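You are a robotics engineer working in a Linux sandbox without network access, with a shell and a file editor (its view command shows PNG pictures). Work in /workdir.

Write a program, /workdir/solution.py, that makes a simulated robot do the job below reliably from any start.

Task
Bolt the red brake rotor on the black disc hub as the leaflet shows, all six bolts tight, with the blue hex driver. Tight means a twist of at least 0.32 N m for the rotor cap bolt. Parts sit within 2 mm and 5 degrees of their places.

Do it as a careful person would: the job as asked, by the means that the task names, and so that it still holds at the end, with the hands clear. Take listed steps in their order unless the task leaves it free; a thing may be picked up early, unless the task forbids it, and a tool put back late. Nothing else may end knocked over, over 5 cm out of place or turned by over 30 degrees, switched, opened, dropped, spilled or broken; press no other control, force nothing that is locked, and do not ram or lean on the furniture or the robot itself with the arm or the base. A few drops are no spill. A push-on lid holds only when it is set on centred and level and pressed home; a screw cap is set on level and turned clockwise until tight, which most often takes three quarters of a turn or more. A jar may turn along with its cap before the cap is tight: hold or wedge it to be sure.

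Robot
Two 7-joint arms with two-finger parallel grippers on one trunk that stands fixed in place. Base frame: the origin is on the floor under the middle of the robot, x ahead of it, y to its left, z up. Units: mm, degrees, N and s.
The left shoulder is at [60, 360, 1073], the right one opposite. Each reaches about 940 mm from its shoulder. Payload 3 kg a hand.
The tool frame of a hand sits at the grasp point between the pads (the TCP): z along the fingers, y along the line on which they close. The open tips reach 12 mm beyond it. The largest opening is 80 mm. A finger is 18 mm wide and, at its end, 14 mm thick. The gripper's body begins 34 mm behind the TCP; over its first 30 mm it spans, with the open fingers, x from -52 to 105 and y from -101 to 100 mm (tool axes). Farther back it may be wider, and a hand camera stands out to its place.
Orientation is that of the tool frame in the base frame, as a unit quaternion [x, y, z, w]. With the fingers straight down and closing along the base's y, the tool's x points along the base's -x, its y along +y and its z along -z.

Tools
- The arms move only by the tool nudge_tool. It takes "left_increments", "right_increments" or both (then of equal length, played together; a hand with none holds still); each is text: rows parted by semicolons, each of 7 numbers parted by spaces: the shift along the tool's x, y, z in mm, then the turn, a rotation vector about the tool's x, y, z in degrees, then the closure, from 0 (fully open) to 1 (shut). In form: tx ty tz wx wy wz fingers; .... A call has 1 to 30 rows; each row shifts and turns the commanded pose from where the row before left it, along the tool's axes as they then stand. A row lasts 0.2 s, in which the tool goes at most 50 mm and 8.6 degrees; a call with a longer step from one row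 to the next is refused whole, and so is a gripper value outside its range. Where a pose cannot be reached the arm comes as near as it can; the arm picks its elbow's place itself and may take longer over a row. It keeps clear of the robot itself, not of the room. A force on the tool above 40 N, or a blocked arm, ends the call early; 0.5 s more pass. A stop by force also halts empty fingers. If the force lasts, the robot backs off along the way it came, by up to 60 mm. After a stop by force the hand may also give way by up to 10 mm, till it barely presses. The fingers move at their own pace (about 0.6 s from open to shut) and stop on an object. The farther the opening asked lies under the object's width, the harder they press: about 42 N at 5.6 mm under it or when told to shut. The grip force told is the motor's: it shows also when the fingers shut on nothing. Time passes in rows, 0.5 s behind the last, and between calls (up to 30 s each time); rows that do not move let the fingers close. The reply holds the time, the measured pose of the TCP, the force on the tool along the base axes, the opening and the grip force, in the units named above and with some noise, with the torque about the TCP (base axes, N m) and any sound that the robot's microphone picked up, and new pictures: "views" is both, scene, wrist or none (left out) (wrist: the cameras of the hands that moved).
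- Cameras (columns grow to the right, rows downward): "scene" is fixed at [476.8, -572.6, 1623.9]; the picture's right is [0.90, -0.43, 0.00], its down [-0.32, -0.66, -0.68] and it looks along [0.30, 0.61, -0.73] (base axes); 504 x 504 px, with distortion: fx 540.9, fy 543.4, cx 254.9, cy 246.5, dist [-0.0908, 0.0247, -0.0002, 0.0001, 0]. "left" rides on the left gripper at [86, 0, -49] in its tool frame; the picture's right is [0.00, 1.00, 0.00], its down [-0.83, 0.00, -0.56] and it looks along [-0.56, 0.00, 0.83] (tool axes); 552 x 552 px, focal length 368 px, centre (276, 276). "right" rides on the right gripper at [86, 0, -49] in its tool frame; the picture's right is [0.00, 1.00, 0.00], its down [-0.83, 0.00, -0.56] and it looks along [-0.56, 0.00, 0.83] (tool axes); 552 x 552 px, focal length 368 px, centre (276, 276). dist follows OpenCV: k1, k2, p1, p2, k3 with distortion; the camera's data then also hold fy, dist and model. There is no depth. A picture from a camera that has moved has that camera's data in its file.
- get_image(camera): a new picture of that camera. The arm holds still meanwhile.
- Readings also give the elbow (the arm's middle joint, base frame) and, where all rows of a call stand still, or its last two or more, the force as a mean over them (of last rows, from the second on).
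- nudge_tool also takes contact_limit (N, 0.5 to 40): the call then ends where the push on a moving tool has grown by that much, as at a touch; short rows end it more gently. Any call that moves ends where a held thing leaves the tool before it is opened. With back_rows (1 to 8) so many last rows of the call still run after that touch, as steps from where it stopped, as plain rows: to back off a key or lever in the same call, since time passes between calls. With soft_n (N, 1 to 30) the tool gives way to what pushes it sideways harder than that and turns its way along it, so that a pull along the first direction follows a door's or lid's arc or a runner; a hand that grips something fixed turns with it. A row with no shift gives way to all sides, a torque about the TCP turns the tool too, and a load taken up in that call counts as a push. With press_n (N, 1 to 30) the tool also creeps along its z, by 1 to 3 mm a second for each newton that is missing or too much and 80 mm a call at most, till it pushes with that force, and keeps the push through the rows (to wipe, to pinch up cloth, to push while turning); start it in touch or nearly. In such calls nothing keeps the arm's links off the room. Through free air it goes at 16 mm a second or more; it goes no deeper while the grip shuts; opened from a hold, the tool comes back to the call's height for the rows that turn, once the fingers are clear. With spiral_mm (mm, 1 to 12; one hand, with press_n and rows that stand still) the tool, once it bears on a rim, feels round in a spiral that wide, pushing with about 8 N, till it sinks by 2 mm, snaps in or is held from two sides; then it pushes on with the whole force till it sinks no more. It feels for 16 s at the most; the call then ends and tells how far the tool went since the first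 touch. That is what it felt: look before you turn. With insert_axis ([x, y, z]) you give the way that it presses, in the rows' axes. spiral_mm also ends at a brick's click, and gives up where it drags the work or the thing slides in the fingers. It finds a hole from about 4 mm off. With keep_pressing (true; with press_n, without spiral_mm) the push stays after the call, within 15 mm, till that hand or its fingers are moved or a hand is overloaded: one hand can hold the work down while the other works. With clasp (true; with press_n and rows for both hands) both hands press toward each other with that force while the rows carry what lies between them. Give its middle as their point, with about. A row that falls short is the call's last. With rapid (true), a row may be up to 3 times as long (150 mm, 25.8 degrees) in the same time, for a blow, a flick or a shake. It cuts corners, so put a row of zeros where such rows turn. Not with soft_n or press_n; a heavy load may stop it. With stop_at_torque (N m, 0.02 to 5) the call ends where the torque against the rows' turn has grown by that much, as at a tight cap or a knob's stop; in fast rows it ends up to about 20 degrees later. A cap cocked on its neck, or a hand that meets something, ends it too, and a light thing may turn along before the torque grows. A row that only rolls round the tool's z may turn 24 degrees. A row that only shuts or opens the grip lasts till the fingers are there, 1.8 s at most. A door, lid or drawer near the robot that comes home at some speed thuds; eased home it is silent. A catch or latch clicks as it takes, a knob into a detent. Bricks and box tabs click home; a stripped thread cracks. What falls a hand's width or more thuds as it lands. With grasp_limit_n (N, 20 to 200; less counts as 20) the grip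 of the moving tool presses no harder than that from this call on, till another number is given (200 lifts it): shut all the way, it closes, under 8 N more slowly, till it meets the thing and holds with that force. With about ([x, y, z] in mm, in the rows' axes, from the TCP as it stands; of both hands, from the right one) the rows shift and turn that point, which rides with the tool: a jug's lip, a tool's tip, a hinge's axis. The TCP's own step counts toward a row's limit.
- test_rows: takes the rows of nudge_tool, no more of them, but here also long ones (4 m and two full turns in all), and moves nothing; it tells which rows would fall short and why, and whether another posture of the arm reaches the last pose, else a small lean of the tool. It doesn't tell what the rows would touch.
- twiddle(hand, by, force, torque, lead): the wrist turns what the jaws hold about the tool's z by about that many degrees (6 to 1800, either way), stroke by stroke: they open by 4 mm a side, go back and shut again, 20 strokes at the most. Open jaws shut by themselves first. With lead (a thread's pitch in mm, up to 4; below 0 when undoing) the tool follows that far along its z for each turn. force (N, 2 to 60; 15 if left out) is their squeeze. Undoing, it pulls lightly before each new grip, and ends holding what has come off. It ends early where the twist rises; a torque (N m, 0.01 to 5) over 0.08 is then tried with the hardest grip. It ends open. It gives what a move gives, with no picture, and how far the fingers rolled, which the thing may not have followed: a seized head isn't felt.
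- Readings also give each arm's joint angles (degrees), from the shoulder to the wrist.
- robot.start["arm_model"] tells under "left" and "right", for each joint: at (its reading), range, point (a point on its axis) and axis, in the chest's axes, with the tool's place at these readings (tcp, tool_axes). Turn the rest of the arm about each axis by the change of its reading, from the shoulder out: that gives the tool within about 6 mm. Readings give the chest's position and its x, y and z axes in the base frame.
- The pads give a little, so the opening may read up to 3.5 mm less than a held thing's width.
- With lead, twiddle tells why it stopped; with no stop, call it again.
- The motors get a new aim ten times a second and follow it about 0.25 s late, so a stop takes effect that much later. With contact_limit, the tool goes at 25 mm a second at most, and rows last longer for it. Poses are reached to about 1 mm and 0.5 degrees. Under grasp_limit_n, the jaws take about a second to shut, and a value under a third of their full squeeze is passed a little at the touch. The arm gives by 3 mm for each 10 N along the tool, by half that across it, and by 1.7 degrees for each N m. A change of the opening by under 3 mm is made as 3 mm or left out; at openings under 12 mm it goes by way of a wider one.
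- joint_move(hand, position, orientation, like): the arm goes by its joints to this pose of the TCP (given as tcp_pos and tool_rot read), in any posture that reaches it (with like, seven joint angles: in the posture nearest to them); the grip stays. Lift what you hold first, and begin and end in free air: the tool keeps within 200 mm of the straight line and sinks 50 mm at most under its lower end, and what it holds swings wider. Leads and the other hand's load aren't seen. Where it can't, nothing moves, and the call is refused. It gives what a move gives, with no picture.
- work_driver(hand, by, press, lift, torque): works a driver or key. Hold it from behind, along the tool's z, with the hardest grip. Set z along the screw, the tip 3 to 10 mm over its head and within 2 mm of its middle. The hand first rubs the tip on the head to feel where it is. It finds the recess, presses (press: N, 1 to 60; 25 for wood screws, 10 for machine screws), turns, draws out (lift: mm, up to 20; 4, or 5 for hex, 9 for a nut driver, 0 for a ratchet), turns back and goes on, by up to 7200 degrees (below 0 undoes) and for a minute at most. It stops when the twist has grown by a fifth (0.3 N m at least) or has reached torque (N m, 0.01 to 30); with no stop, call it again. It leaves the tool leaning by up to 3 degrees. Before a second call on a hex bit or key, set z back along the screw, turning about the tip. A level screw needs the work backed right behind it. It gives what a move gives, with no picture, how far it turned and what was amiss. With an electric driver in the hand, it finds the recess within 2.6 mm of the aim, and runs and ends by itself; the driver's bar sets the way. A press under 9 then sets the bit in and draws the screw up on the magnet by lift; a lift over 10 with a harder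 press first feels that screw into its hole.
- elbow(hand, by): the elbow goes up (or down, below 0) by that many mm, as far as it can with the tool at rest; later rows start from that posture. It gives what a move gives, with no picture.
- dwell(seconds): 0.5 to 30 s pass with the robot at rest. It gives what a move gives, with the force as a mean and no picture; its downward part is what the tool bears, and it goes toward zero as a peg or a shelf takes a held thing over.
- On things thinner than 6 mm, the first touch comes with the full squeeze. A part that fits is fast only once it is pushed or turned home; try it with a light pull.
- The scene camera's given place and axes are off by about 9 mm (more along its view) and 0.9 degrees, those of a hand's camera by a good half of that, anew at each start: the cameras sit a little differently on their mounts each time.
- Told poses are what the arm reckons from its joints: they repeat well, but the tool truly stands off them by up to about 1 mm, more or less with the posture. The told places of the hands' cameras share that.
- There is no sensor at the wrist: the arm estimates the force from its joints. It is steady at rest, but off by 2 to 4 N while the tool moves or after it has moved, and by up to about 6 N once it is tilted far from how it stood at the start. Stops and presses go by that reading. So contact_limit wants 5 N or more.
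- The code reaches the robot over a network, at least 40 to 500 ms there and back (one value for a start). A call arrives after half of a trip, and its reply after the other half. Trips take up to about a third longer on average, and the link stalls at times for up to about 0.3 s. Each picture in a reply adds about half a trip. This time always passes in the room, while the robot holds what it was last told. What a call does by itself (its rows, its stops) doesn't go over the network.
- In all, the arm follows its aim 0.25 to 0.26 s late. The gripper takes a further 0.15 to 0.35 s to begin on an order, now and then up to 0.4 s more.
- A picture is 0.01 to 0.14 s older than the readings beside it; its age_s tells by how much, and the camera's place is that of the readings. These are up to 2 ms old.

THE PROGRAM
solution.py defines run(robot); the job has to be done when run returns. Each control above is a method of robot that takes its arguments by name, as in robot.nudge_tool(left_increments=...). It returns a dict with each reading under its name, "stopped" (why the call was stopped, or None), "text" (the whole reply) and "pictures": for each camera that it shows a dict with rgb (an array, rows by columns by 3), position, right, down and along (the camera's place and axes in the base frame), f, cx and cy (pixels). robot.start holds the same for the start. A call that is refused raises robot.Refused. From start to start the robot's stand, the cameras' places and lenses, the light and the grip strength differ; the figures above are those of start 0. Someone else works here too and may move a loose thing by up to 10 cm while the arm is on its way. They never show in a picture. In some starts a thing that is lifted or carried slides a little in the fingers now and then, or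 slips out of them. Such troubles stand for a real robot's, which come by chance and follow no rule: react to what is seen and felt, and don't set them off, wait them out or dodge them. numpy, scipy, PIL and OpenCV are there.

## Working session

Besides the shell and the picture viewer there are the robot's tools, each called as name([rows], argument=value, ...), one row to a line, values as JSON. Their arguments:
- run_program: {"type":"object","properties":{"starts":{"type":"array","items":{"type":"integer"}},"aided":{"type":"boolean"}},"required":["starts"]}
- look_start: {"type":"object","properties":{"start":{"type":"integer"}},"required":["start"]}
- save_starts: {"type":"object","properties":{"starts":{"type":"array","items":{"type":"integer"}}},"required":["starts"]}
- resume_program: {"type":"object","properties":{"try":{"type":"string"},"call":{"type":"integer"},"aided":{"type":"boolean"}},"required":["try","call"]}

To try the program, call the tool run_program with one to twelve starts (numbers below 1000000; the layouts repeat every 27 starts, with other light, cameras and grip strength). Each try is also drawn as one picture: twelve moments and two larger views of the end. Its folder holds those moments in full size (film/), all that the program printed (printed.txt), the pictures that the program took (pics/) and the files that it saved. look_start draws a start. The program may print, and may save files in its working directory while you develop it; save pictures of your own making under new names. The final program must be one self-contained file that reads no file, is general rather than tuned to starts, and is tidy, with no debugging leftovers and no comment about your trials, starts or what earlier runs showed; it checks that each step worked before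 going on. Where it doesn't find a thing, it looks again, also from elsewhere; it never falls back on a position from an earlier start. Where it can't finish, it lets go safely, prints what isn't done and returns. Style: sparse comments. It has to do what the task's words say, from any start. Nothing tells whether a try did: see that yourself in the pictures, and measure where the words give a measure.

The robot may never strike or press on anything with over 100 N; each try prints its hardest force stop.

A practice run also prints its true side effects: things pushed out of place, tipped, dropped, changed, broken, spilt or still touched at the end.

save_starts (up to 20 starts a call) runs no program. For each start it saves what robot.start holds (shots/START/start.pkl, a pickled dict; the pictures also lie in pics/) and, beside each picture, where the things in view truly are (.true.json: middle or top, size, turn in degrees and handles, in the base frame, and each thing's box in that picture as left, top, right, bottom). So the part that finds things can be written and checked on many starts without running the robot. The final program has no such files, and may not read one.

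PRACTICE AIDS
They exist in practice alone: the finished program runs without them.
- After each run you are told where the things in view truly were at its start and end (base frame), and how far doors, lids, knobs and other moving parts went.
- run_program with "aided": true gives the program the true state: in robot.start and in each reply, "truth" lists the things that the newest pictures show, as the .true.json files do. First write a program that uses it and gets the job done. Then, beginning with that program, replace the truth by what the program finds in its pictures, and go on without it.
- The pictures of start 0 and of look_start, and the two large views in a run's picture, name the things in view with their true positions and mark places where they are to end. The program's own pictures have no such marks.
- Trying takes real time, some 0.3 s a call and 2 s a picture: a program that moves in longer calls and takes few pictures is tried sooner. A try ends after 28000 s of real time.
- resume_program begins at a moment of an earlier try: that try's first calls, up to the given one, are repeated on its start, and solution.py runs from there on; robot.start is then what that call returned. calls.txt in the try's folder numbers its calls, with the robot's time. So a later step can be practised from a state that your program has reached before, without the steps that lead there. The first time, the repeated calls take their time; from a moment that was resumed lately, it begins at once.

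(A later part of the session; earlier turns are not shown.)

```bash
cd /workdir; sed -n 450,885p dev/e_job.py
```

```text
        arm.go(pick.moved(UP * 3), mm=4)
        if not arm.touch(pick.moved(-UP * 4.5), 0.7) or abs(arm.pose.p[2] - pick.p[2] + TIP_GAP) > 2:
            raise Trouble('the rack was not felt where it was seen')
        dbg('felt', arm.pose.p - pick.p)  #D
        bolt.p[2] += arm.pose.p[2] - pick.p[2] + TIP_GAP
        arm.go(Pose([*arm.aim.p[:2], arm.pose.p[2] + TIP_GAP], arm.aim.R))
        arm.shut('bolt', bolt.p)
        self.bolt = Pose(arm.pose.inverse()(bolt.p - UP * SAG) * [1, 0, 1], self.place.R.T)
        arm.go(arm.aim.moved(UP * 13), mm=3)

    def lower_bolt(self, R, mouth, see, depth):
        """Feels the held bolt into the hole at mouth() and lets go of it there; tells whether it went in."""
        arm = self.right

        def tip_at(point):
            return Pose(mouth()(point) + UP * BOLT_LENGTH - R @ self.bolt.p, R)

        def hover(height):
            # The tip is to show against the plain surface round the hole, and past the axle if the hand is pitched.
            pitch = Pose(vec(), R).tilt
            return tip_at(vec(0, min(pitch, 11), height)) @ Pose(vec(1 + pitch / 5))

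        arm.travel(hover(5), mm=30, hold=2)
        flat = tip_at(vec()).p[2]
        for attempt, miss in enumerate(PECKS):
            if attempt:
                # The camera can't tell a bolt that has slid down from one that is off sideways, so its height is felt.
                arm.go(tip_at(UP * 6), tip_at(BESIDE + UP * 6), mm=3)
                if not arm.touch(tip_at(BESIDE - UP * 6), 0.6):
                    break
                flat = arm.pose.p[2]
                dbg('flat', tip_at(vec()).p[2] - flat, arm.width)  #D
                arm.go(tip_at(BESIDE + UP * 12), hover(12), hover(5.5), mm=4, hold=2)
            view = arm.look()
            see(view)
            self.see_bolt(view, mouth().p[2] + view.tool.p[2] - flat if attempt else None)
            arm.settle(tip_at(miss + UP * 3))
            arm.touch(tip_at(miss - UP * (depth + 3)), 0.6)
            dbg('depth', flat - arm.pose.p[2], arm.pose.p - tip_at(miss).p, self.bolt)  #D
            if flat - arm.pose.p[2] > depth - 1.5:
                arm.open(13.5)
                arm.go(arm.pose.moved(UP * 22), mm=4)
                return True
        arm.go(arm.pose.moved(UP * 8), mm=3)
        return False

    def see_bolt(self, view, tip_height):
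        bolt = view.tool @ self.bolt
        if tip_height:
            bolt.p[2] = tip_height + BOLT_LENGTH
        view.hide(bolt(cylinder(3.5, -HEAD_HEIGHT, 0)))
        shanks = [bolt.moved(polar(x, view.tool.yaw)) for x in (0, -2, 2, -4)]
        self.bolt = view.tool.inverse() @ seen('bolt', SHANK, view, shanks, (0, 1), (5, 3, 2), 0.2)
        self.bolt.p[1] /= 2

    def start_bolt(self):
        def mouth():
            hole = self.hole(len(self.heights))
            return upright(hole, bearing(hole - self.at['rotor'].p))

        if not self.lower_bolt(self.place.R, mouth, self.see_rotor, 3):
            self.return_bolt()
            raise Trouble('the bolt does not enter its hole')
        self.check_bolt()

    def return_bolt(self):
        if self.lower_bolt(self.right.source.R, lambda: self.at['rack'] @ Pose(self.taken), self.see_rack, 6):
            self.slots.append(self.taken)

    def check_bolt(self):
        arm, number = self.right, len(self.heights)
        above = Pose(self.hole(number, STARTED + 22) - self.place.R @ self.bolt.p, self.place.R)
        arm.go(above, hold=2)
        view = arm.look()
        self.see_rotor(view)
        head = self.hole(number, STARTED)
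        if level(seen('bolt', RECESS, view, [Pose(head)], (0, 1), (4, 2), 0.35).p - head) > 2.2:
            raise Trouble('the bolt does not stand in its hole')
        self.heights.append(STARTED)

    # ------------------------------------------------------------ the driver

    def see_driver(self, view, free=(0, 1, 2)):
        """Finds the driver in the hand: its handle, its tip, and from both its lean."""
        for _ in range(3):
            handle = seen('driver', HANDLE, view, slid(view, self.handle)[:None if 2 in free else 1], free, least=0.35)
            ends = (handle @ Pose(TIP + vec(x)) for x in (0, shaft_end(view, handle)))
            tips = [fit(SHAFT, [view], end, (0, 1), (4, 2)) for end in ends]
            poses = [handle.moved(0, np.degrees(np.cross(unit(tip.p - handle.p), handle.R[:, 2]))) for tip in tips]
            kept, swung = (match(HANDLE, [view], fit(HANDLE, [view], p, free)) + 0.2 * tip_shows(view, p)
                           for p in poses)
            self.handle = view.tool.inverse() @ poses[int(swung > kept + 0.06)]
        self.tip = self.handle(TIP)
        dbg('driver', self.handle, self.tip)  #D

    def take_driver(self):
        """Takes the handle by its middle or, if it leans on something, near an end, to stand it in its block first."""
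        arm, driver, others = self.right, self.at['driver'], self.obstacles('driver')

        def merit(grip):
            room = min(hand_clearance(grip, others), 20) + 20 * min(finger_clearance(grip, 40, others), 3)
            return room + arm.split(grip)[6] / 200 - abs(offsets[grip])

        hands = {hand_pose(driver.p, driver.yaw + turn) @ Pose(vec(-x)): x for turn in (0, 180) for x in (0, 26, -26)}
        offsets = {arm.leaned(hand, hand(-TIP)): x for hand, x in hands.items()}
        grip = max(filter(arm.can_roll, offsets), key=merit)
        self.handle = Pose(vec(offsets[grip]), DOWN)
        arm.open(40)
        arm.travel(arm.leaned(grip.moved(UP * 40), grip.p), hold=2)
        self.at['driver'] = seen('driver', HANDLE, arm.look(), around(driver))
        grip = self.at['driver'] @ driver.inverse() @ grip
        if arm.touch(grip, 5, 8):
            raise Trouble('the fingers met the driver')
        arm.shut('driver', self.at['driver'](TIP))
        tip, self.tip = self.at['driver'](TIP), self.handle(TIP)
        arm.go(*(arm.leaned(grip.moved(UP * z), tip + UP * z) for z in (20, 40, 64)), mm=6, hold=2)
        self.see_driver(arm.look())

    def over_screw(self, point):
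        """The hand, wound back for a stroke, with the tip at this point."""
        arm = self.right
        R = hand_pose(point, arm.yaw_at(point, WOUND_BACK)).R
        return arm.leaned(Pose(point - R @ self.tip + UP * 4, R), point).moved(-UP * 4)

    def torque_up(self, slack_width):
        """Turns on in small steps until the handle prises the fingers apart or the twist is high."""
        arm = self.right
        rest = arm.twist
        for _ in range(10):
            if not arm.can_roll(arm.aim @ Pose(vec(), rot('z', 3.5))):
                break
            arm.roll(3.5, self.tip, 4, after=3)
            if arm.width > slack_width + 0.25 or arm.twist - rest > 0.75:
                return True
        return False

    def draw_bit(self, unwind):
        """A bit under twist sticks in its socket: unwind it first, and pull no harder than a touch."""
        arm = self.right
        for turn in (unwind, 4, -8, 12):
            arm.roll(-turn, self.tip, 6, after=1)
            if not arm.touch(arm.pose.moved(UP * 8), 2, 7):
                return
        raise Trouble('the bit sticks in the bolt')

    def aim_driver(self, number):
        """A picture leaves the driver's depth in the fingers vague, so its tip feels the rotor between two bolts."""
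        arm = self.right

        def look(point, free):
            arm.go(self.over_screw(point), mm=4, hold=2)
            view = arm.look()
            self.see_rotor(view)
            self.see_driver(view, free)

        spot = self.at['rotor'](polar(24, self.first_hole + ORDER[number] + 30))
        arm.go(self.over_screw(arm.aim(self.tip) * [1, 1, 0] + UP * (spot[2] + 18)), mm=4)
        look(spot + UP * 18, (0, 1, 2))
        if not arm.touch(self.over_screw(spot - UP * 7), 1.5):
            raise Trouble('the driver does not meet the rotor')
        dbg('felt tip', arm.pose(self.tip) - spot)  #D
        self.handle.p[2] += arm.pose(self.tip)[2] - self.hole(number)[2]
        self.tip = self.handle(TIP)
        arm.go(self.over_screw(spot + UP * (STARTED + 4)), mm=4)
        look(self.hole(number, STARTED + 3), (0, 1))
        if abs(self.handle.p[2]) > 6 or self.handle.tilt > 2.5:
            raise Trouble('the driver has slid in the fingers')

    def tighten(self):
        arm, number, sunk = self.right, self.tight, False
        arm.travel(self.over_screw(self.hole(number, 28)), mm=30)
        for _ in range(16):
            before, arm.aim.p[2] = self.heights[number], arm.pose.p[2]
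            if not sunk:
                self.aim_driver(number)
                slack_width = arm.width
            goal = self.over_screw(self.hole(number, before + 2.5))
            arm.aim.p[2] = arm.pose.p[2]
            arm.settle(goal)
            angle, step, torque = (300, 20, 0.6) if before > HEAD_HEIGHT + 1.5 else (240, 9, 0.35)
            stopped = arm.roll(angle, self.tip, step, before=[0] * 3, press_n=6, stop_at_torque=torque)
            height = arm.pose(self.tip)[2] + SOCKET - self.hole(number)[2]
            dbg('stroke', before, height, stopped)  #D
            if stopped and abs(height - HEAD_HEIGHT) < 2.3 and self.torque_up(slack_width):
                self.tight, self.heights[number] = number + 1, HEAD_HEIGHT
                return self.draw_bit(11)
            sunk = 0.15 < before - height < 3.2
            if sunk:
                self.heights[number] = height
            if stopped:
                self.draw_bit(4)
            arm.roll(arm.split(arm.aim)[6] - arm.split(goal)[6], self.tip, 24, before=[0 if stopped else -10.5, 0])
        raise Trouble('the driver does not take the bolt')

    def return_driver(self):
        arm = self.right
        yaw = arm.split(arm.source)[6]
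        R = rot('z', yaw + wrap(self.home.yaw - yaw, 180))

        def at(depth):
            tip = self.at['block'].p - UP * depth
            return arm.leaned(Pose(tip, R) @ Pose(-TIP) @ self.handle.inverse(), tip)

        arm.travel(at(-26), mm=30, hold=2)
        view = arm.look()
        self.see_driver(view)
        mouth = seen('block', BLOCK, view, around(self.at['block']))
        for miss in [vec(), *circle(1.2, n=4)]:
            self.at['block'] = mouth.moved(miss)
            arm.settle(at(-3))
            if not arm.touch(at(6), 1):
                break
            arm.go(at(-3))
        else:
            raise Trouble('the driver does not enter its block')
        arm.go(at(20), at(BLOCK_HEIGHT - 3), mm=4, contact_limit=8)
        arm.touch(at(BLOCK_HEIGHT + 3), 1)
        dbg('stowed', arm.pose(self.tip) - self.at['block'].p)  #D
        arm.open(40)
        arm.go(arm.leaned(arm.aim.moved(UP * 35), arm.aim.p), mm=8)
        self.at['driver'] = self.home

    # ------------------------------------------------------------ fallen things

    def pinches(self, kind, rod, body, others):
        """The grips across a rod that have room, the best first. A rod's origin is its tip."""
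        ground, merits = body[:, 2].min(), {}
        others = others[others[:, 2] > ground + 2]
        for spot, skew, (pitch, x) in product(kind.spots, range(-180, 180, 15), PINCHES):
            R = hand_pose(rod.p, bearing(-rod.R[:, 2]) + skew, pitch).R
            pick = Pose(rod(UP * spot) - R @ vec(x, 0, kind.bite), R)
            pick.p[2] += max(0, ground + 0.3 - lowest_fingertip(pick, GAPE))
            room = self.room(pick, GAPE, others) if self.right.reaches(pick) else -1
            if room > 0 and self.room(pick, GAPE, body) > 0.5:
                merits[pick] = min(room, 8) - kind.spots.index(spot) - 3 * abs(R[:, 1] @ rod.R[:, 2]) - abs(pitch) / 20
        return sorted(merits, key=merits.get, reverse=True)

    def stowings(self, kind, rod, picks, others, mouth):
        """Picks, each with a pose of the hand that stands the rod over a hole with its tip free to go in."""
        arm, others = self.right, others[level(others - mouth) > 23]
        for pick in picks:
            held = pick.inverse() @ rod
            x, y, z = -held.R[:, 2]
            ideal = np.degrees(np.arctan2(x, z))
            for lean in kind.leans * int(abs(y) < 0.05 and -95 < ideal < 55):
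                turns = (hand_pose(mouth, yaw, ideal - np.sign(ideal) * lean).R for yaw in range(0, 360, 10))
                places = [Pose(mouth - R @ held.p, R) for R in turns]
                rooms = {p: self.room(p.moved(-UP * kind.depth), GAPE, others) for p in places
                         if lowest_fingertip(p, GAPE) > mouth[2] + kind.depth and arm.reaches(p) and not arm.sags(p)}
                yield from ((pick, p) for p in sorted(rooms, key=rooms.get, reverse=True) if rooms[p] > 0)

    def layings(self, kind, rod, body, picks, others):
        """Picks, each with a pose of the hand that lays the rod down in the open, where it can be pinched well."""
        def slope(pick, pitch):
            return abs(hand_pose(vec(), 0, pitch).R[2] @ pick.R.T @ rod.R[:, 2]) // 0.3

        pitches = np.roll((0, 15, -20, 22, -40), self.layings_made)
        for pick, pitch in sorted(product(picks, pitches), key=lambda pair: slope(*pair)):
            for spot, yaw in product(self.at['rack'](FREE_SPOTS), range(0, 360, 30)):
                place = hand_pose(spot, yaw, pitch)
                laid = (place @ pick.inverse())(body)
                drop = UP * (spot[2] - min(laid[:, 2].min(), lowest_fingertip(place, GAPE)))
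                place, heading = place.moved(drop), bearing(place.R @ pick.R.T @ -rod.R[:, 2])
                again = [hand_pose(place.p, heading + kind.turn + rolled, kind.pitch) for rolled in (0, 20, -20)]
                if (all(self.right.reaches(p) and self.room(p, GAPE, others) > 4 for p in (place, *again))
                        and cdist(laid + drop, others).min() > 8 and self.at['rack'].inverse()(laid)[:, 0].min() > -60):
                    yield pick, place

    def shoving(self, body, push, others):
        """An opening and a pose from which one finger can push a small thing that way."""
        ground, way = body[:, 2].min(), bearing(push)
        others = others[(others[:, 2] > ground + 2) & (level(others - body[0]) < 260)]
        for skew, aside, turn, pitch, y in SHOVES:
            R, opening = hand_pose(push, way + turn + skew, pitch).R, 2 * abs(y) - 10
            start = Pose(body.mean(0) + polar(aside, way + 90) - 11 * unit(push) - R @ vec(0, y, FINGERTIP), R)
            start.p[2] += ground + 1.2 - lowest_fingertip(start, opening)
            if self.room(start.moved(push), opening, others) > 0:
                while finger_clearance(start, opening, body) < 1.5:
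                    start.p -= 2 * unit(push)
                stages = (start.moved(push * share) for share in np.linspace(0, 1, 12))
                if all(self.right.reaches(p) and self.room(p, opening, others) > 0 for p in stages):
                    return opening, start

    def shove(self, kind, rod, body, others):
        """Pushes a thing along the ground to where there is more room to pinch it."""
        arm, rack, middle = self.right, self.at['rack'], body.mean(0)
        low = others[abs(others[:, 2] - middle[2] - 8) < 11]

        def is_free(push):
            x, y, _ = rack.inverse()(middle + push)
            track = np.linspace(middle, middle + push)
            return x > -55 and abs(y + 110) > 15 and cdist(track[:, :2], low[:, :2]).min(initial=9) > 3

        def merit(push):
            grips = len(self.pinches(kind, rod.moved(push), body + push, others))
            return min(grips, 20) + level(middle + push - self.at['hub'].p) / 8 - level(push) / 10

        pushes = (polar(length, rack.yaw + way) for length in (25, 55, 100) for way in range(0, 360, 15))
        for push in sorted(filter(is_free, pushes), key=merit, reverse=True):
            opening, start = self.shoving(body, push, others) or (None, None)
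            if start and arm.manages(start, start.moved(push)):
                dbg('shove', push, merit(push), opening, start)  #D
                arm.open(opening)
                arm.travel(start @ Pose(vec(z=-25)), hold=2)
                arm.go(start.moved(UP * 3), mm=3, contact_limit=7)
                arm.touch(start.moved(-UP * 4), 0.7)
                arm.go(Pose([*start.p[:2], arm.pose.p[2] + 1.5], start.R))
                arm.go(arm.aim.moved(push), mm=3, contact_limit=8)
                arm.go(arm.aim.moved(-3 * unit(push)), arm.aim.moved(-3 * unit(push)) @ Pose(vec(z=-45)), mm=4)
                return arm.open(68)
        raise Trouble('there is no room for the hand where the part has fallen')

    def pick_up(self, pick, body):
        arm = self.right
        arm.open(GAPE)
        arm.travel(pick @ Pose(vec(z=-20)), hold=2)
        arm.go(pick.moved(UP * 3), mm=3, contact_limit=7)
        if lowest_fingertip(pick, GAPE) < body[:, 2].min() + 1 and arm.touch(pick.moved(-UP * 3.5), 0.7, slack=0.7):
            dbg('felt', arm.pose.p - pick.p)  #D
            arm.go(Pose([*arm.aim.p[:2], arm.pose.p[2] + 0.4], arm.aim.R))
        else:
            arm.settle(pick)
        arm.shut('fallen part', body)
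        if np.ptp(body, axis=0).max() > 50:
            # A long thing may reach under the rotor.
            high, way = pick.moved(UP * 45), bearing(self.at['rack'](FREE_SPOTS[0]) - pick.p)
            distance = np.clip(150 - level(body - self.at['hub'].p).min(), 0, 90)
            arm.go(high, high.moved(polar(distance, way)), mm=5, contact_limit=8)
        else:
            arm.go(arm.aim @ Pose(vec(z=-20)), mm=4)

    def peck(self, place, depth):
        """Feels the level beside the hole, then pecks round the place until the tip sinks below it."""
        arm, beside = self.right, self.at['rack'].R @ BESIDE
        arm.travel(place.moved(beside + UP * 10), mm=25, hold=2)
        if arm.touch(place.moved(beside - UP * 8), 0.7):
            dbg('flat', arm.pose.p - place.p)  #D
            place = Pose([*place.p[:2], arm.pose.p[2]], place.R)
            for miss in SPIRAL:
                arm.go(arm.pose.moved(UP * 2.5), place.moved(miss + UP * 2.5), mm=3, hold=1)
                arm.touch(place.moved(miss - UP * depth), 0.7)
                dbg('peck', miss[:2], place.p[2] - arm.pose.p[2])  #D
                if place.p[2] - arm.pose.p[2] > depth / 2:
                    return
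        raise Trouble('the hole was not felt')

    def retrieve(self, kind, rod, body, mouth):
        """Stands a fallen thing in a hole, or else brings it where that can be done at a later go."""
        def feasible(plans):
            return next((plan for plan in islice(plans, 40) if arm.manages(*plan)), None)

        arm, others = self.right, np.vstack([self.obstacles(kind.name), self.at['rack'](BOARD_EDGE)])
        picks = self.pinches(kind, rod, body, others)
        stowing = feasible(self.stowings(kind, rod, picks, others, mouth))
        plan = stowing or feasible(self.layings(kind, rod, body, picks, others))
        dbg('retrieve', len(picks), bool(stowing), plan)  #D
        if not plan:
            return self.shove(kind, rod, body, others)
        pick, place = plan
        self.pick_up(pick, body)
        if stowing:
            self.peck(place, kind.depth)
        else:
            self.layings_made += 1
            arm.travel(place.moved(UP * 10), mm=25, hold=2)
            arm.touch(place.moved(-UP * 4), 1)
        arm.open(GAPE)
        arm.go(arm.pose @ Pose(vec(z=-45)), mm=5)
        arm.open(68)

    def recover_bolt(self):
        bolt, rack = self.locate_bolt(), self.at['rack']
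        empty = [slot for slot in SLOTS[::-1] if all(level(slot - other) > 1 for other in self.slots)]
        found = [slot for slot in empty if np.linalg.norm(bolt.p - rack(slot) - UP * HEAD_HEIGHT) < 3]
        if found:
            self.slots += found
        elif np.linalg.norm(bolt.p - self.hole(len(self.heights), STARTED)) < 2.2:
            self.heights.append(STARTED)
        else:
            self.retrieve(FALLEN_BOLT, bolt @ Pose(-UP * BOLT_LENGTH), bolt(SHAPES['bolt']), rack(empty[0]))

    def recover_driver(self):
        driver, block = self.at['driver'], self.at['block']
        self.retrieve(FALLEN_DRIVER, driver @ Pose(TIP), driver(SHAPES['driver']), block.p)
        self.locate_driver(block.p + vec(-40, 0, 20))

    # ------------------------------------------------------------ the end

    def inspect(self):
        views = [self.right.look_at(self.at['rotor'].p, 150, roll) for roll in (-30, 60, 150)]
        self.at['rotor'] = fit(ROTOR, views, self.at['rotor'])
        for number in range(6):
            heads = [fit(HEAD, views, Pose(self.hole(number, z)), (0, 1, 2), (4, 2)) for z in (HEAD_HEIGHT, STARTED)]
            head = max(heads, key=lambda head: match(HEAD, views, head))
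            self.heights[number] = head.p[2] - self.hole(number)[2]
            dbg('head', number, head.p - self.hole(number), match(HEAD, views, head))  #D
            if match(HEAD, views, head) < 0.3 or self.heights[number] > HEAD_HEIGHT + 1.2:
                self.tight = min(self.tight, number)
        if self.tight < 6:
            raise Trouble('a bolt is not down on the rotor')
        self.inspected = True

    def finish(self):
        left, right = self.left, self.right
        put_back = {'bolt': [self.return_bolt], 'driver': [self.return_driver]}.get(right.holds, [])
        for action in (left.let_go, left.park, *put_back, right.let_go, right.park):
            try:
                action()
            except (Trouble, right.robot.Refused) as trouble:
                print(f'{action.__name__}: {trouble}')
        if not self.mounted:
            print('Not done: the rotor is not on the hub and no bolt is in.')
        elif not self.inspected:
            print(f'Not done: {len(self.heights)} of the 6 bolts are in and {self.tight} are tight.')
        elif self.next_step():
            print('The six bolts are tight, but the driver may not be back in its block.')
        else:
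            print('Done: the rotor is on the hub and its six bolts are tight.')


def run(robot):
    job, troubles = Job(robot), 0
    for step in islice(iter(job.next_step, None), STEPS):
        try:
            step()
            mark(job, step.__name__)  #D
        except (Trouble, robot.Refused) as trouble:
            print(f'{step.__name__}: {trouble}')
            troubles += 1
            job.surveyed = False
            for arm in (job.left, job.right):
                arm.aim = arm.pose
            failed(job, trouble)  #D
            if troubles == PATIENCE:
                break
    job.finish()
```

```bash
cd /workdir; cat dev/b_vis.py; cat dev/c_parts.py
```

```text
# ---------------------------------------------------------------- pictures

CHANNELS = {'light': (.33, .34, .33), 'dark': (-.33, -.34, -.33), 'red': (1, -.7, -.3), 'blue': (-.7, -.3, 1),
            'wood': (1, -.3, -.7), 'cool': (0, .5, .5), 'crimson': (1, -1.5, .5)}
CAMERA = Pose([86, 0, -48.9], Rotation.from_matrix([[0, -.8271, -.5621], [1, 0, 0], [0, -.5621, .8271]]).as_matrix())


class View:
    """A hand camera's picture. mount, the camera's offset from its nominal place, is shared by its pictures."""

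    def __init__(self, picture, tcp, mount, opening):
        axes = np.array([picture['right'], picture['down'], picture['along']]).T
        self.tool = Pose(tcp, Rotation.from_matrix(axes).as_matrix() @ CAMERA.R.T)
        self.nominal = self.tool @ CAMERA
        self.rgb = picture['rgb'].astype(np.float32)
        self.f, self.centre = picture['f'], np.array([picture['cx'], picture['cy']]) - 0.5
        self.mount, self.opening = mount, opening
        self.cache = {'all': np.ones(self.rgb.shape[:2], np.float32)}
        self.hide_fingers()

    def hide_fingers(self):
        self.cache['free'] = self.cache['all'].copy()
        for side in (1, -1):
            for ys, zs in (((-.5, 15), (-5, 12)), ((8, 30), (-34, -4))):
                self.hide(self.tool(box((-9.5, 9.5), side * (self.opening / 2 + np.array(ys)), zs)))

    def hide(self, solid):
        cv2.fillConvexPoly(self.cache['free'], cv2.convexHull(self.project(solid).astype(np.int32)), 0)

    def camera(self, mount=None):
        mount = self.mount if mount is None else mount
        return self.nominal @ Pose(mount[:3], spin(mount[3:]))

    def project(self, points, mount=None):
        q = self.camera(mount).inverse()(points)
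        return q[..., :2] / np.maximum(q[..., 2:], 1.0) * self.f + self.centre

    def channel(self, name):
        if name not in self.cache:
            if name in CHANNELS:
                image = cv2.GaussianBlur(self.rgb @ np.float32(CHANNELS[name]), (0, 0), 0.7)
            elif name == 'black':
                light = self.channel('light')
                image = np.clip(2.6 - 3 * light / np.median(light), 0, 1)
            elif name == 'log':
                image = np.log(self.channel('light') + 8)
            elif name == 'streak':
                image = cv2.morphologyEx(self.channel('log'), cv2.MORPH_BLACKHAT, np.ones((13, 13)))
            elif name == 'colour':
                image = np.log(cv2.GaussianBlur(self.rgb, (0, 0), 0.7) + 15)
            elif name == 'glint':
                steel = self.channel('colour').min(2)
                bars = (np.uint8(stencil([(oblong(12.5, 0.5), 1)], 12, 1, yaw) > 0.5) for yaw in range(0, 180, 15))
                broad = np.max([cv2.morphologyEx(steel, cv2.MORPH_OPEN, bar) for bar in bars], 0)
                image = cv2.GaussianBlur(np.clip(steel - broad - 0.1, 0, 0.5), (0, 0), 3) * self.channel('free')
            elif name == 'gloom':
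                image = -60 * self.channel('log')
            else:
                image = self.channel(name[:-4]) / (self.channel('light') + 15)
            self.cache[name] = image
        return self.cache[name]

    def sample(self, name, uv):
        return map_coordinates(self.channel(name), [uv[..., 1], uv[..., 0]], order=1)

    def plan(self, name, centre, half, step):
        """The level plane through centre as seen from above (rows along y), and where the picture covers it."""
        axis = np.arange(-half, half + step / 2, step)
        grid = np.dstack([*np.meshgrid(axis, axis), np.zeros((len(axis),) * 2)]) + centre
        uv = self.project(grid).astype(np.float32)
        image, free = (cv2.remap(self.channel(n), uv[..., 0], uv[..., 1], cv2.INTER_LINEAR) for n in (name, 'free'))
        return image, free > 0.99


class Edge:
    """A closed flat outline, counterclockwise round where the channel is high, on a wall that deep."""

    def __init__(self, points, channel, wall=0.0, step=4.0):
        ring = np.vstack([points, points[:1]])
        s = np.r_[0, np.cumsum(np.linalg.norm(np.diff(ring, axis=0), axis=1))]
        at = np.linspace(0, s[-1], max(6, int(s[-1] / step)), endpoint=False) + 0.3

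        def on_ring(d):
            return np.stack([np.interp(d, s, ring[:, i], period=s[-1]) for i in range(3)], -1)

        self.points, self.tangents = on_ring(at), unit(on_ring(at + step / 4) - on_ring(at - step / 4))
        self.channel, self.wall = channel, wall

    def samples(self, camera):
        outward = np.cross(self.tangents, UP)
        sight = self.points - camera.p
        shows_wall = np.sum(outward * sight, 1) < 0
        normals = unit(np.cross(sight, self.tangents))
        return self.points - np.outer(shows_wall, UP) * self.wall, normals


class Solid:
    """A convex body on which the channel is high; it is seen by its silhouette."""

    def __init__(self, points, channel, step=4.0):
        self.points, self.channel, self.step = np.reshape(points, (-1, 3)), channel, step

    def samples(self, camera):
        q = camera.inverse()(self.points)
        hull = cv2.convexHull(np.float32(q[:, :2] / np.maximum(q[:, 2:], 1.0)), returnPoints=False).ravel()
        ring = self.points[np.r_[hull, hull[0]]]
        s = np.r_[0, np.cumsum(np.linalg.norm(np.diff(ring, axis=0), axis=1))]
        at = np.arange(self.step / 2, s[-1], self.step)
        points = np.stack([np.interp(at, s, ring[:, i]) for i in range(3)], -1)
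        tangents = np.diff(ring, axis=0)[np.searchsorted(s, at) - 1]
        return points, unit(np.cross(tangents, points - camera.p))


class Line:
    """A straight edge; the channel falls toward outward."""

    def __init__(self, start, end, outward, channel, n=10):
        self.points, self.outward, self.channel = np.linspace(start, end, n), outward, channel

    def samples(self, camera):
        normals = unit(np.cross(self.points - camera.p, self.points[-1] - self.points[0]))
        return self.points, normals * np.sign(normals @ self.outward)[:, None]


def circle(radius, centre=(0, 0, 0), n=24):
    return polar(radius, np.arange(n) * 360 / n) + centre


def cylinder(radius, low, high, centre=(0, 0, 0)):
    return np.vstack([circle(radius, vec(z=z) + centre) for z in (low, high)])


def oblong(x, y):
    return np.array([[-x, -y, 0], [x, -y, 0], [x, y, 0], [-x, y, 0]], float)


def box(xs, ys, zs):
    return np.stack(np.meshgrid(xs, ys, zs, indexing='ij'), -1).reshape(-1, 3).astype(float)


def find_edges(view, model, pose, reach, within='free'):
    """Model points in view, their normals in the picture, and the best edge within reach pixels of each."""
    camera = pose.inverse() @ view.camera()
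    offsets = np.arange(-reach - 1.5, reach + 1.6, 0.5)
    found = []
    for channel in sorted({piece.channel for piece in model}):
        points, normals = map(np.vstack, zip(*(piece.samples(camera) for piece in model if piece.channel == channel)))
        uv = view.project(pose(points))
        normals = unit((normals @ camera.R)[:, :2])
        line = uv[:, None] + offsets[:, None] * normals[:, None]
        seen = view.sample(within, line[:, [0, -1]]).min(1) > 0.99
        points, normals, uv, line = points[seen], normals[seen], uv[seen], line[seen]
        profile = view.sample(channel, line)
        fall, inner = profile[:, :-4] - profile[:, 4:], offsets[2:-2]
        peaks = (fall[:, 1:-1] >= fall[:, :-2]) & (fall[:, 1:-1] > fall[:, 2:])
        best = np.argmax(peaks * fall[:, 1:-1] * np.exp(-0.5 * (inner[1:-1] / reach) ** 2), 1) + 1
        row = np.arange(len(best))
        a, b, c = fall[row, best - 1], fall[row, best], fall[row, best + 1]
        offset = inner[best] + 0.25 * (a - c) / np.minimum(a - 2 * b + c, -1e-6)
        weight = peaks[row, best - 1] * np.clip((b - 2) / (4 + 0.1 * view.sample('light', uv)), 0, 1)
        found.append(np.c_[points, normals, uv + np.clip(offset, -reach, reach)[:, None] * normals, weight])
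    return np.vstack(found)


LEVEL, FLAT, FREE = (0, 1, 2, 5), (0, 1, 5), (0, 1, 2, 3, 4, 5)


def pad_outline(opening):
    edges = [((8.7, 9.55, -3), (8.7, 9.5, 9.5), (0, 1, 0)), ((-7.5, 8, -4.75), (7.5, 8, -4.75), (0, 1, 0)),
             ((8.7, 7.5, 11.06), (8.7, 1.5, 11.06), (0, 0, 1)), ((-8.7, 1.5, -4.3), (-8.7, 6.5, -4.3), (-1, 0, 0))]
    return [Line(*((np.add(p, vec(y=opening / 2)) * side) for p in (a, b)), np.multiply(out, side), 'dark')
            for side in ([1, 1, 1], [1, -1, 1]) for a, b, out in edges]


def softened(miss, scale):
    return np.sign(miss) * scale * np.sqrt(np.log1p((miss / scale) ** 2))


def misses(view, pose, edges, mount=None):
    return np.sum((view.project(pose(edges[:, :3]), mount) - edges[:, 5:7]) * edges[:, 3:5], 1)


def match(model, views, pose):
    """The share of the outline that lies on edges, in the picture where it is least."""
    found = [(v, find_edges(v, model, pose, 2)) for v in views]
    return min(np.sum((abs(misses(v, pose, e)) < 1) & (e[:, 7] > 0.25)) / max(len(e), 10) for v, e in found)


def fit(model, views, pose, free=LEVEL, reaches=(6, 4, 2.5, 2), calibrate=False):
    """Refines the free parts of a pose and, on request, the camera's mount."""
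    mount, n = views[0].mount, len(free)

    def changed(x):
        step = np.zeros(6)
        step[list(free)] = x[:n]
        return pose.moved(step[:3], step[3:])

    def cost(x):
        at, trial = changed(x), mount + x[n:] if calibrate else None
        miss = np.concatenate([misses(v, fixed or at, e, trial) for v, fixed, e in found])
        prior = trial / np.repeat([5, .5 if model else .01], 3) if calibrate else []
        return np.r_[softened(miss, reach / 4) * np.sqrt(weights), prior, x[:n] * 0.02]

    for reach in reaches:
        found = [(v, None, find_edges(v, model, pose, reach)) for v in views if model]
        if calibrate:
            found += [(v, v.tool, find_edges(v, pad_outline(v.opening), v.tool, reach, 'all')) for v in views]
        weights = np.concatenate([e[:, 7] for _, _, e in found])
        if weights.sum() < 4:
            break
        x = least_squares(cost, np.zeros(n + 6 * calibrate), x_scale='jac', max_nfev=15).x
        pose = changed(x)
        if calibrate:
            mount += x[n:]
    return pose


def seat_camera(views):
    """Finds the camera's place on its mount from the finger pads, which stay put while the background changes."""
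    view = views[0]
    points, normals = map(np.vstack, zip(*(line.samples(CAMERA) for line in pad_outline(view.opening))))
    across = 3 * unit((normals @ CAMERA.R)[:, :2])

    def contrast(shifts):
        q = CAMERA.inverse()(points) - shifts[:, None]
        uv = np.float32(q[..., :2] / q[..., 2:] * view.f + view.centre)
        step = np.mean([v.sample('log', uv + across) - v.sample('log', uv - across) for v in views], 0)
        step = np.clip(step, -.2, 1) * (abs(uv - view.centre).max(2) < view.centre[0] - 4)
        step = step.reshape(len(shifts), 8, -1).mean(2)
        return step[:, [0, 1, 4, 5]].min(1) + 2 * step.mean(1)

    layers = np.stack([box(range(-18, 19), range(-18, 19), [z]) for z in range(-22, 23)])
    view.mount[:] = *layers.reshape(-1, 3)[np.argmax([contrast(layer) for layer in layers])], 0, 0, 0
    fit([], views, view.tool, (), calibrate=True)
    for v in views:
        v.hide_fingers()


def stencil(polygons, half, step, yaw):
    """A plan-view template from (outline, value) pairs."""
    fine, size = step / 4, int(half / step) * 2 + 1
    image = np.zeros((size * 4,) * 2, np.float32)
    for outline, value in polygons:
        pixels = (outline @ rot('z', yaw).T)[:, :2] / fine + size * 2 - 0.5
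        cv2.fillPoly(image, [np.round(pixels).astype(np.int32)], value)
    return cv2.resize(image, (size, size), interpolation=cv2.INTER_AREA)


def correlate(image, template):
    return cv2.filter2D(np.float32(image), -1, np.float32(template), borderType=cv2.BORDER_CONSTANT)


def peak(score, centre, step):
    row, column = np.unravel_index(np.argmax(score), score.shape)
    return score[row, column], centre + vec(column - score.shape[1] // 2, row - score.shape[0] // 2) * step


def densest(views, mark, size, centre, half):
    """The point of a box round which all the pictures show most of a mark: a channel and its least value."""
    grid = centre + box(*(np.arange(-h, h + 1, 8) for h in half))
    score = 1.0
    for view in views:
        blur = size * view.f / np.linalg.norm(view.camera().p - centre)
        view.cache['density'] = cv2.GaussianBlur(np.float32(view.channel(mark[0]) > mark[1]), (0, 0), blur)
        score = score * (view.sample('density', view.project(grid)) + 0.01)
    return Pose(grid[np.argmax(score)]) if score.max() > 0.05 ** len(views) else None


def evolve(cost, bounds, rounds, seed=0):
    return differential_evolution(cost, bounds, maxiter=rounds, popsize=rounds, tol=0, recombination=0.9, seed=seed,
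                                  polish=False, updating='deferred', vectorized=True)


def hunt(views, sketch, centre, half, tilt, yaw):
    """The pose, however tilted, that lays a sketch's points on their marks, or beside them where it says so."""
    maps = []
    for view in views:
        for points, (channel, least), on in sketch:
            marked = view.channel(channel) > least
            image = np.sqrt(cv2.distanceTransform(np.uint8(~marked), cv2.DIST_L2, 3)) if on else 3 * marked
            maps.append((view, points, np.float32(np.where(view.channel('free'), image, 1))))

    def turns(x):
        return spin(x[:, 3:] * [1, 1, 0]) @ spin(x[:, 3:] * [0, 0, 1])

    def cost(x):
        R, total = turns(x.T).transpose(0, 2, 1), 0
        for view, points, image in maps:
            uv = np.float32(view.project(points @ R + x.T[:, None, :3] + centre))
            total += cv2.remap(image, uv[..., 0], uv[..., 1], cv2.INTER_LINEAR, borderValue=3).mean(1)
        return total

    bounds = [(-b, b) for b in (half, half, half, tilt, tilt, yaw)]
    x = min((evolve(cost, bounds, 70, seed) for seed in range(2)), key=lambda result: result.fun).x
    return Pose(centre + x[:3], turns(x[None])[0])


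# ---------------------------------------------------------------- the parts

HOLE_RADIUS = 22.0
HOLES = -3.0 + 60 * np.arange(6)

# Rotor: the origin is the middle of its top face. A window is given by radius and the angles of its two sides.
WINDOW = np.array([[29.5, -15, 14], [31, -19.2, 19.6], [34, -18.7, 23.7], [36, -17.8, 25.9], [39, -16.1, 29.5],
                   [42, -14.5, 32.5], [45, -12.7, 35.7], [48, -11.1, 38.4], [51, -9.2, 41.3], [54, -7.5, 43.9],
                   [57, -5.6, 46.6], [60, -3.9, 48.8], [62, -2.5, 48.6], [63, 0, 46]])
WINDOWS = [np.vstack([polar(WINDOW[:, 0], WINDOW[:, 2]), polar(63, np.arange(42, 0, -4)),
                      polar(WINDOW[::-1, 0], WINDOW[::-1, 1]), polar(29.5, np.arange(-10, 14, 5))]) @ rot('z', a)
           for a in range(0, 360, 60)]
ROTOR = ([Edge(w, 'red', wall=2) for w in WINDOWS]
         + [Edge(circle(65.2, n=90), 'red'), Edge(circle(79.7, n=90), 'light', wall=0.8)]
         + [Edge(circle(2.4, polar(69 if k % 2 else 74.5, 10 * k, -0.3)), 'dark', step=2.5) for k in range(36)])
SPOKES, PANES = (np.vstack([polar(rows[:, 0], rows[:, 1:].mean(1) + a) for a in range(first, 360, 60)])
                 for rows, first in ((WINDOW[1:-2:2], 30), (WINDOW[3:-3:2], 0)))
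RED = 'crimsonness', 0.65
ROTOR_SKETCH = [(np.vstack([SPOKES, circle(25, n=12), circle(64, n=18)]), RED, True),
                (np.vstack([PANES, circle(8, n=6), circle(72, n=18)]), RED, False)]
PEG_HEIGHT = 30.0

# Hub: the origin is on its axis, level with the tops of the six bosses.
HUB_HEIGHT, UNDER_FLANGE = 121.0, -21.6
CAP = [Solid(cylinder(9.45, 4.8, 9.8), 'light', 2)]
FLANGES = [Solid(cylinder(29, z, z + 3.3), 'dark') for z in (UNDER_FLANGE, -71.5)]
HUB_BODY = CAP + FLANGES
HUB_HOLES = [Edge(circle(2.3, polar(HOLE_RADIUS, a)), 'dark', step=1.5) for a in HOLES]


def find_hub(view, centre, half, z):
    step, score = 2.0, 0
    for height, outer, inner, weight in ((-19, 27, 0, 1), (-70, 27, 0, 1), (9, 7, 0, -.7), (0, 21, 14, .7),
                                         (-19, 42, 34, -1), (-70, 42, 34, -1)):
        image = np.multiply(*view.plan('black', vec(centre[0], centre[1], z + height), half + 44, step))
        ring = stencil([(circle(outer), 1), (circle(inner), 0)], outer + 2, step, 0)
        score = score + weight * correlate(image, ring / ring.sum())
    score, p = peak(score, vec(centre[0], centre[1], z), step)
    return Pose(p) if score > 1.0 else None


def fit_hub(views, guess):
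    body = fit(HUB_BODY, views, guess, (0, 1, 2), (9, 6, 4, 2.5))

    def hole_contrast(yaw):
        holes = body.p + polar(HOLE_RADIUS, HOLES + yaw)[:, None]
        return sum(np.median(v.sample('log', v.project(holes + circle(3.5, n=12))), 1).sum()
                   - v.sample('log', v.project(holes + circle(1, n=6))).mean(1).sum() for v in views)

    yaw = max(np.arange(-30, 30), key=hole_contrast)
    return fit(HUB_BODY + HUB_HOLES, views, upright(body.p, yaw), reaches=(3, 2, 2))


# Rack: the origin is the middle of its top face; it runs along its y.
RACK_HEIGHT = 18.0
SLOTS = [vec(y=y) for y in range(70, -71, -28)]
RACK = [Solid(box((-7.1, 7.1), (-81.8, 81.8), (-RACK_HEIGHT, 0)), 'wood', 3)]


def head_at(top):
    return Edge(circle(4.0, top - UP * 0.7), 'cool', step=1.2)


# Bolt: the origin is the middle of the head's top.
HEAD_HEIGHT, BOLT_LENGTH = 5.0, 13.0
HEAD = [head_at(vec())]
RECESS = [Edge(circle(2.2, vec(z=-0.3)), 'dark', step=0.8)]
SHANK = [Solid(cylinder(2.35, 1.25 - BOLT_LENGTH, -6), 'cool', 0.5)]
# A loose bolt's rims and sides as points and tangents, about its middle, with y toward the camera.
RIMS = (3.95, 6.3, 15), (2.2, 6.5, 30), (3.95, 1.5, 15), (2.1, -6.4, 30)
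BOLT_OUTLINE = np.array([(polar(r, a, z), polar(1, a + 90)) for r, z, step in RIMS for a in np.arange(7.5, 360, step)]
                        + [(vec(side * (4 if z > 1.5 else 2.35), 0, z), UP)
                           for side in (1, -1) for z in np.arange(-5.3, 6)])


def fit_loose_bolt(views, middle):
    """Gives a score and the bolt's pose. Steel mirrors its surroundings, so any change across the outline counts."""
    points, tangents = BOLT_OUTLINE[:, 0], BOLT_OUTLINE[:, 1]

    def inside(q):
        return (abs(q[..., 2]) < 6.5) & (level(q) < np.where(q[..., 2] > 1.5, 3.9, 2.05))

    def cost(x):
        centres, axes, score = middle + x[:3].T, polar(np.sin(x[3]), x[4], np.cos(x[3])), 0
        for view in views:
            eye = unit(view.camera().p - middle)
            side = unit(np.cross(eye, axes))
            R = np.stack([side, np.cross(axes, side), axes], 1)
            uv, onward = (view.project(q @ R + centres[:, None]) for q in (points, points + tangents))
            across, eye = unit(onward - uv)[..., ::-1] * [1, -1], (R @ eye)[:, None]
            a, b = (cv2.remap(view.channel('colour'), np.float32(uv + k * across), None, cv2.INTER_LINEAR)
                    for k in (1, -1))
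            hidden = np.any([inside(points + step * eye) for step in (0.5, 2, 4, 7)], 0)
            change = np.minimum(2 * np.linalg.norm(a - b, axis=2), 1) - 0.45
            score += np.sum(change * ~hidden * np.linalg.norm(np.cross(tangents, eye), axis=2), 1) / len(views)
        return -score

    rests = (0, 1), (70, 80), (70, 80), (40, 90), (90, 140), (179, 180)
    fits = (evolve(cost, [(-5, 5)] * 3 + [np.radians(tilts), (0, 360)], 32, seed) for seed, tilts in enumerate(rests))
    found = min(fits, key=lambda result: result.fun)
    R = rot('z', found.x[4]) @ rot('y', np.degrees(found.x[3]))
    return -found.fun, Pose(middle + found.x[:3], R) @ Pose(UP * BOLT_LENGTH / 2)


def find_rack(view, centre, half, board):
    middle, step, found = vec(centre[0], centre[1], board + RACK_HEIGHT / 2), 2.0, []
    image, covered = view.plan('woodness', middle, half + 108, step)
    wood = np.clip(5 * image - 0.5, 0, 1) * covered
    for yaw in range(-45, 46, 3):
        t = stencil([(oblong(32, 102), -1), (oblong(8, 82), 1)], 108, step, yaw)
        found.append((*peak(correlate(wood, t / np.where(t > 0, t[t > 0].sum(), -t[t < 0].sum())), middle, step), yaw))
    score, p, yaw = max(found, key=lambda f: f[0])
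    return upright(p + UP * RACK_HEIGHT / 2, yaw) if score > 0.55 else None


# Driver: the origin is the middle of the handle, which runs along its x. Block: the origin is the mouth of its hole.
def rounded_box(x, y, z, r):
    ball = np.vstack([circle(r * np.cos(a), vec(z=r * np.sin(a)), 16) for a in np.radians(np.arange(-90, 91, 22.5))])
    return box((r - x, x - r), (r - y, y - r), (r - z, z - r))[:, None] + ball


TIP = vec(z=-113.7)
HANDLE = [Solid(rounded_box(38.7, 8.25, 9.35, 4.5), 'blue', 1.5)]
SHAFT = [Solid(cylinder(1.65, 0, 35), 'gloom', 1), Line((-1.75, -0.7, 0), (-1.75, 0.7, 0), (-1, 0, 0), 'gloom', 30)]
DRIVER = HANDLE + [Solid(cylinder(5, -26.5, -12), 'blue', 2), Solid(cylinder(2.1, TIP[2], -34), 'gloom', 2)]
BLUE = 'blueness', 0.45
DRIVER_SKETCH = [(box((-36, -18, 0, 18, 36), (-6, 6), (-7, 7)), BLUE, True),
                 (box([0], [0], range(-24, -9, 3)), BLUE, True),
                 (box([0], [0], range(-110, -36, 4)), ('streak', 0.4), True)]
BLOCK_HEIGHT = 39.5
BLOCK = [Solid(box((-15.9, 15.9), (-15.9, 15.9), (-BLOCK_HEIGHT, 0)), 'wood', 3)]


def shaft_end(view, handle):
    """Follows the dark shaft outward; gives how far its end lies off the model's tip, along the handle."""
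    along = np.arange(25, -35, -0.25)
    light = view.sample('log', view.project(handle(TIP + box(along, (-1.2, 0, 1.2), [0])))).reshape(-1, 3).min(1)
    return along[np.argmax(light > np.median(light[:40]) + 0.5)] + 1.75


def tip_shows(view, handle):
    """Whether the picture is dark at the tip, and light beyond it and to both sides."""
    light = view.sample('log', view.project(handle(TIP + [vec(0.5), vec(-3.3), vec(0, 3), vec(0, -3)])))
    return light[1:].min() > light[0] + 0.5
```

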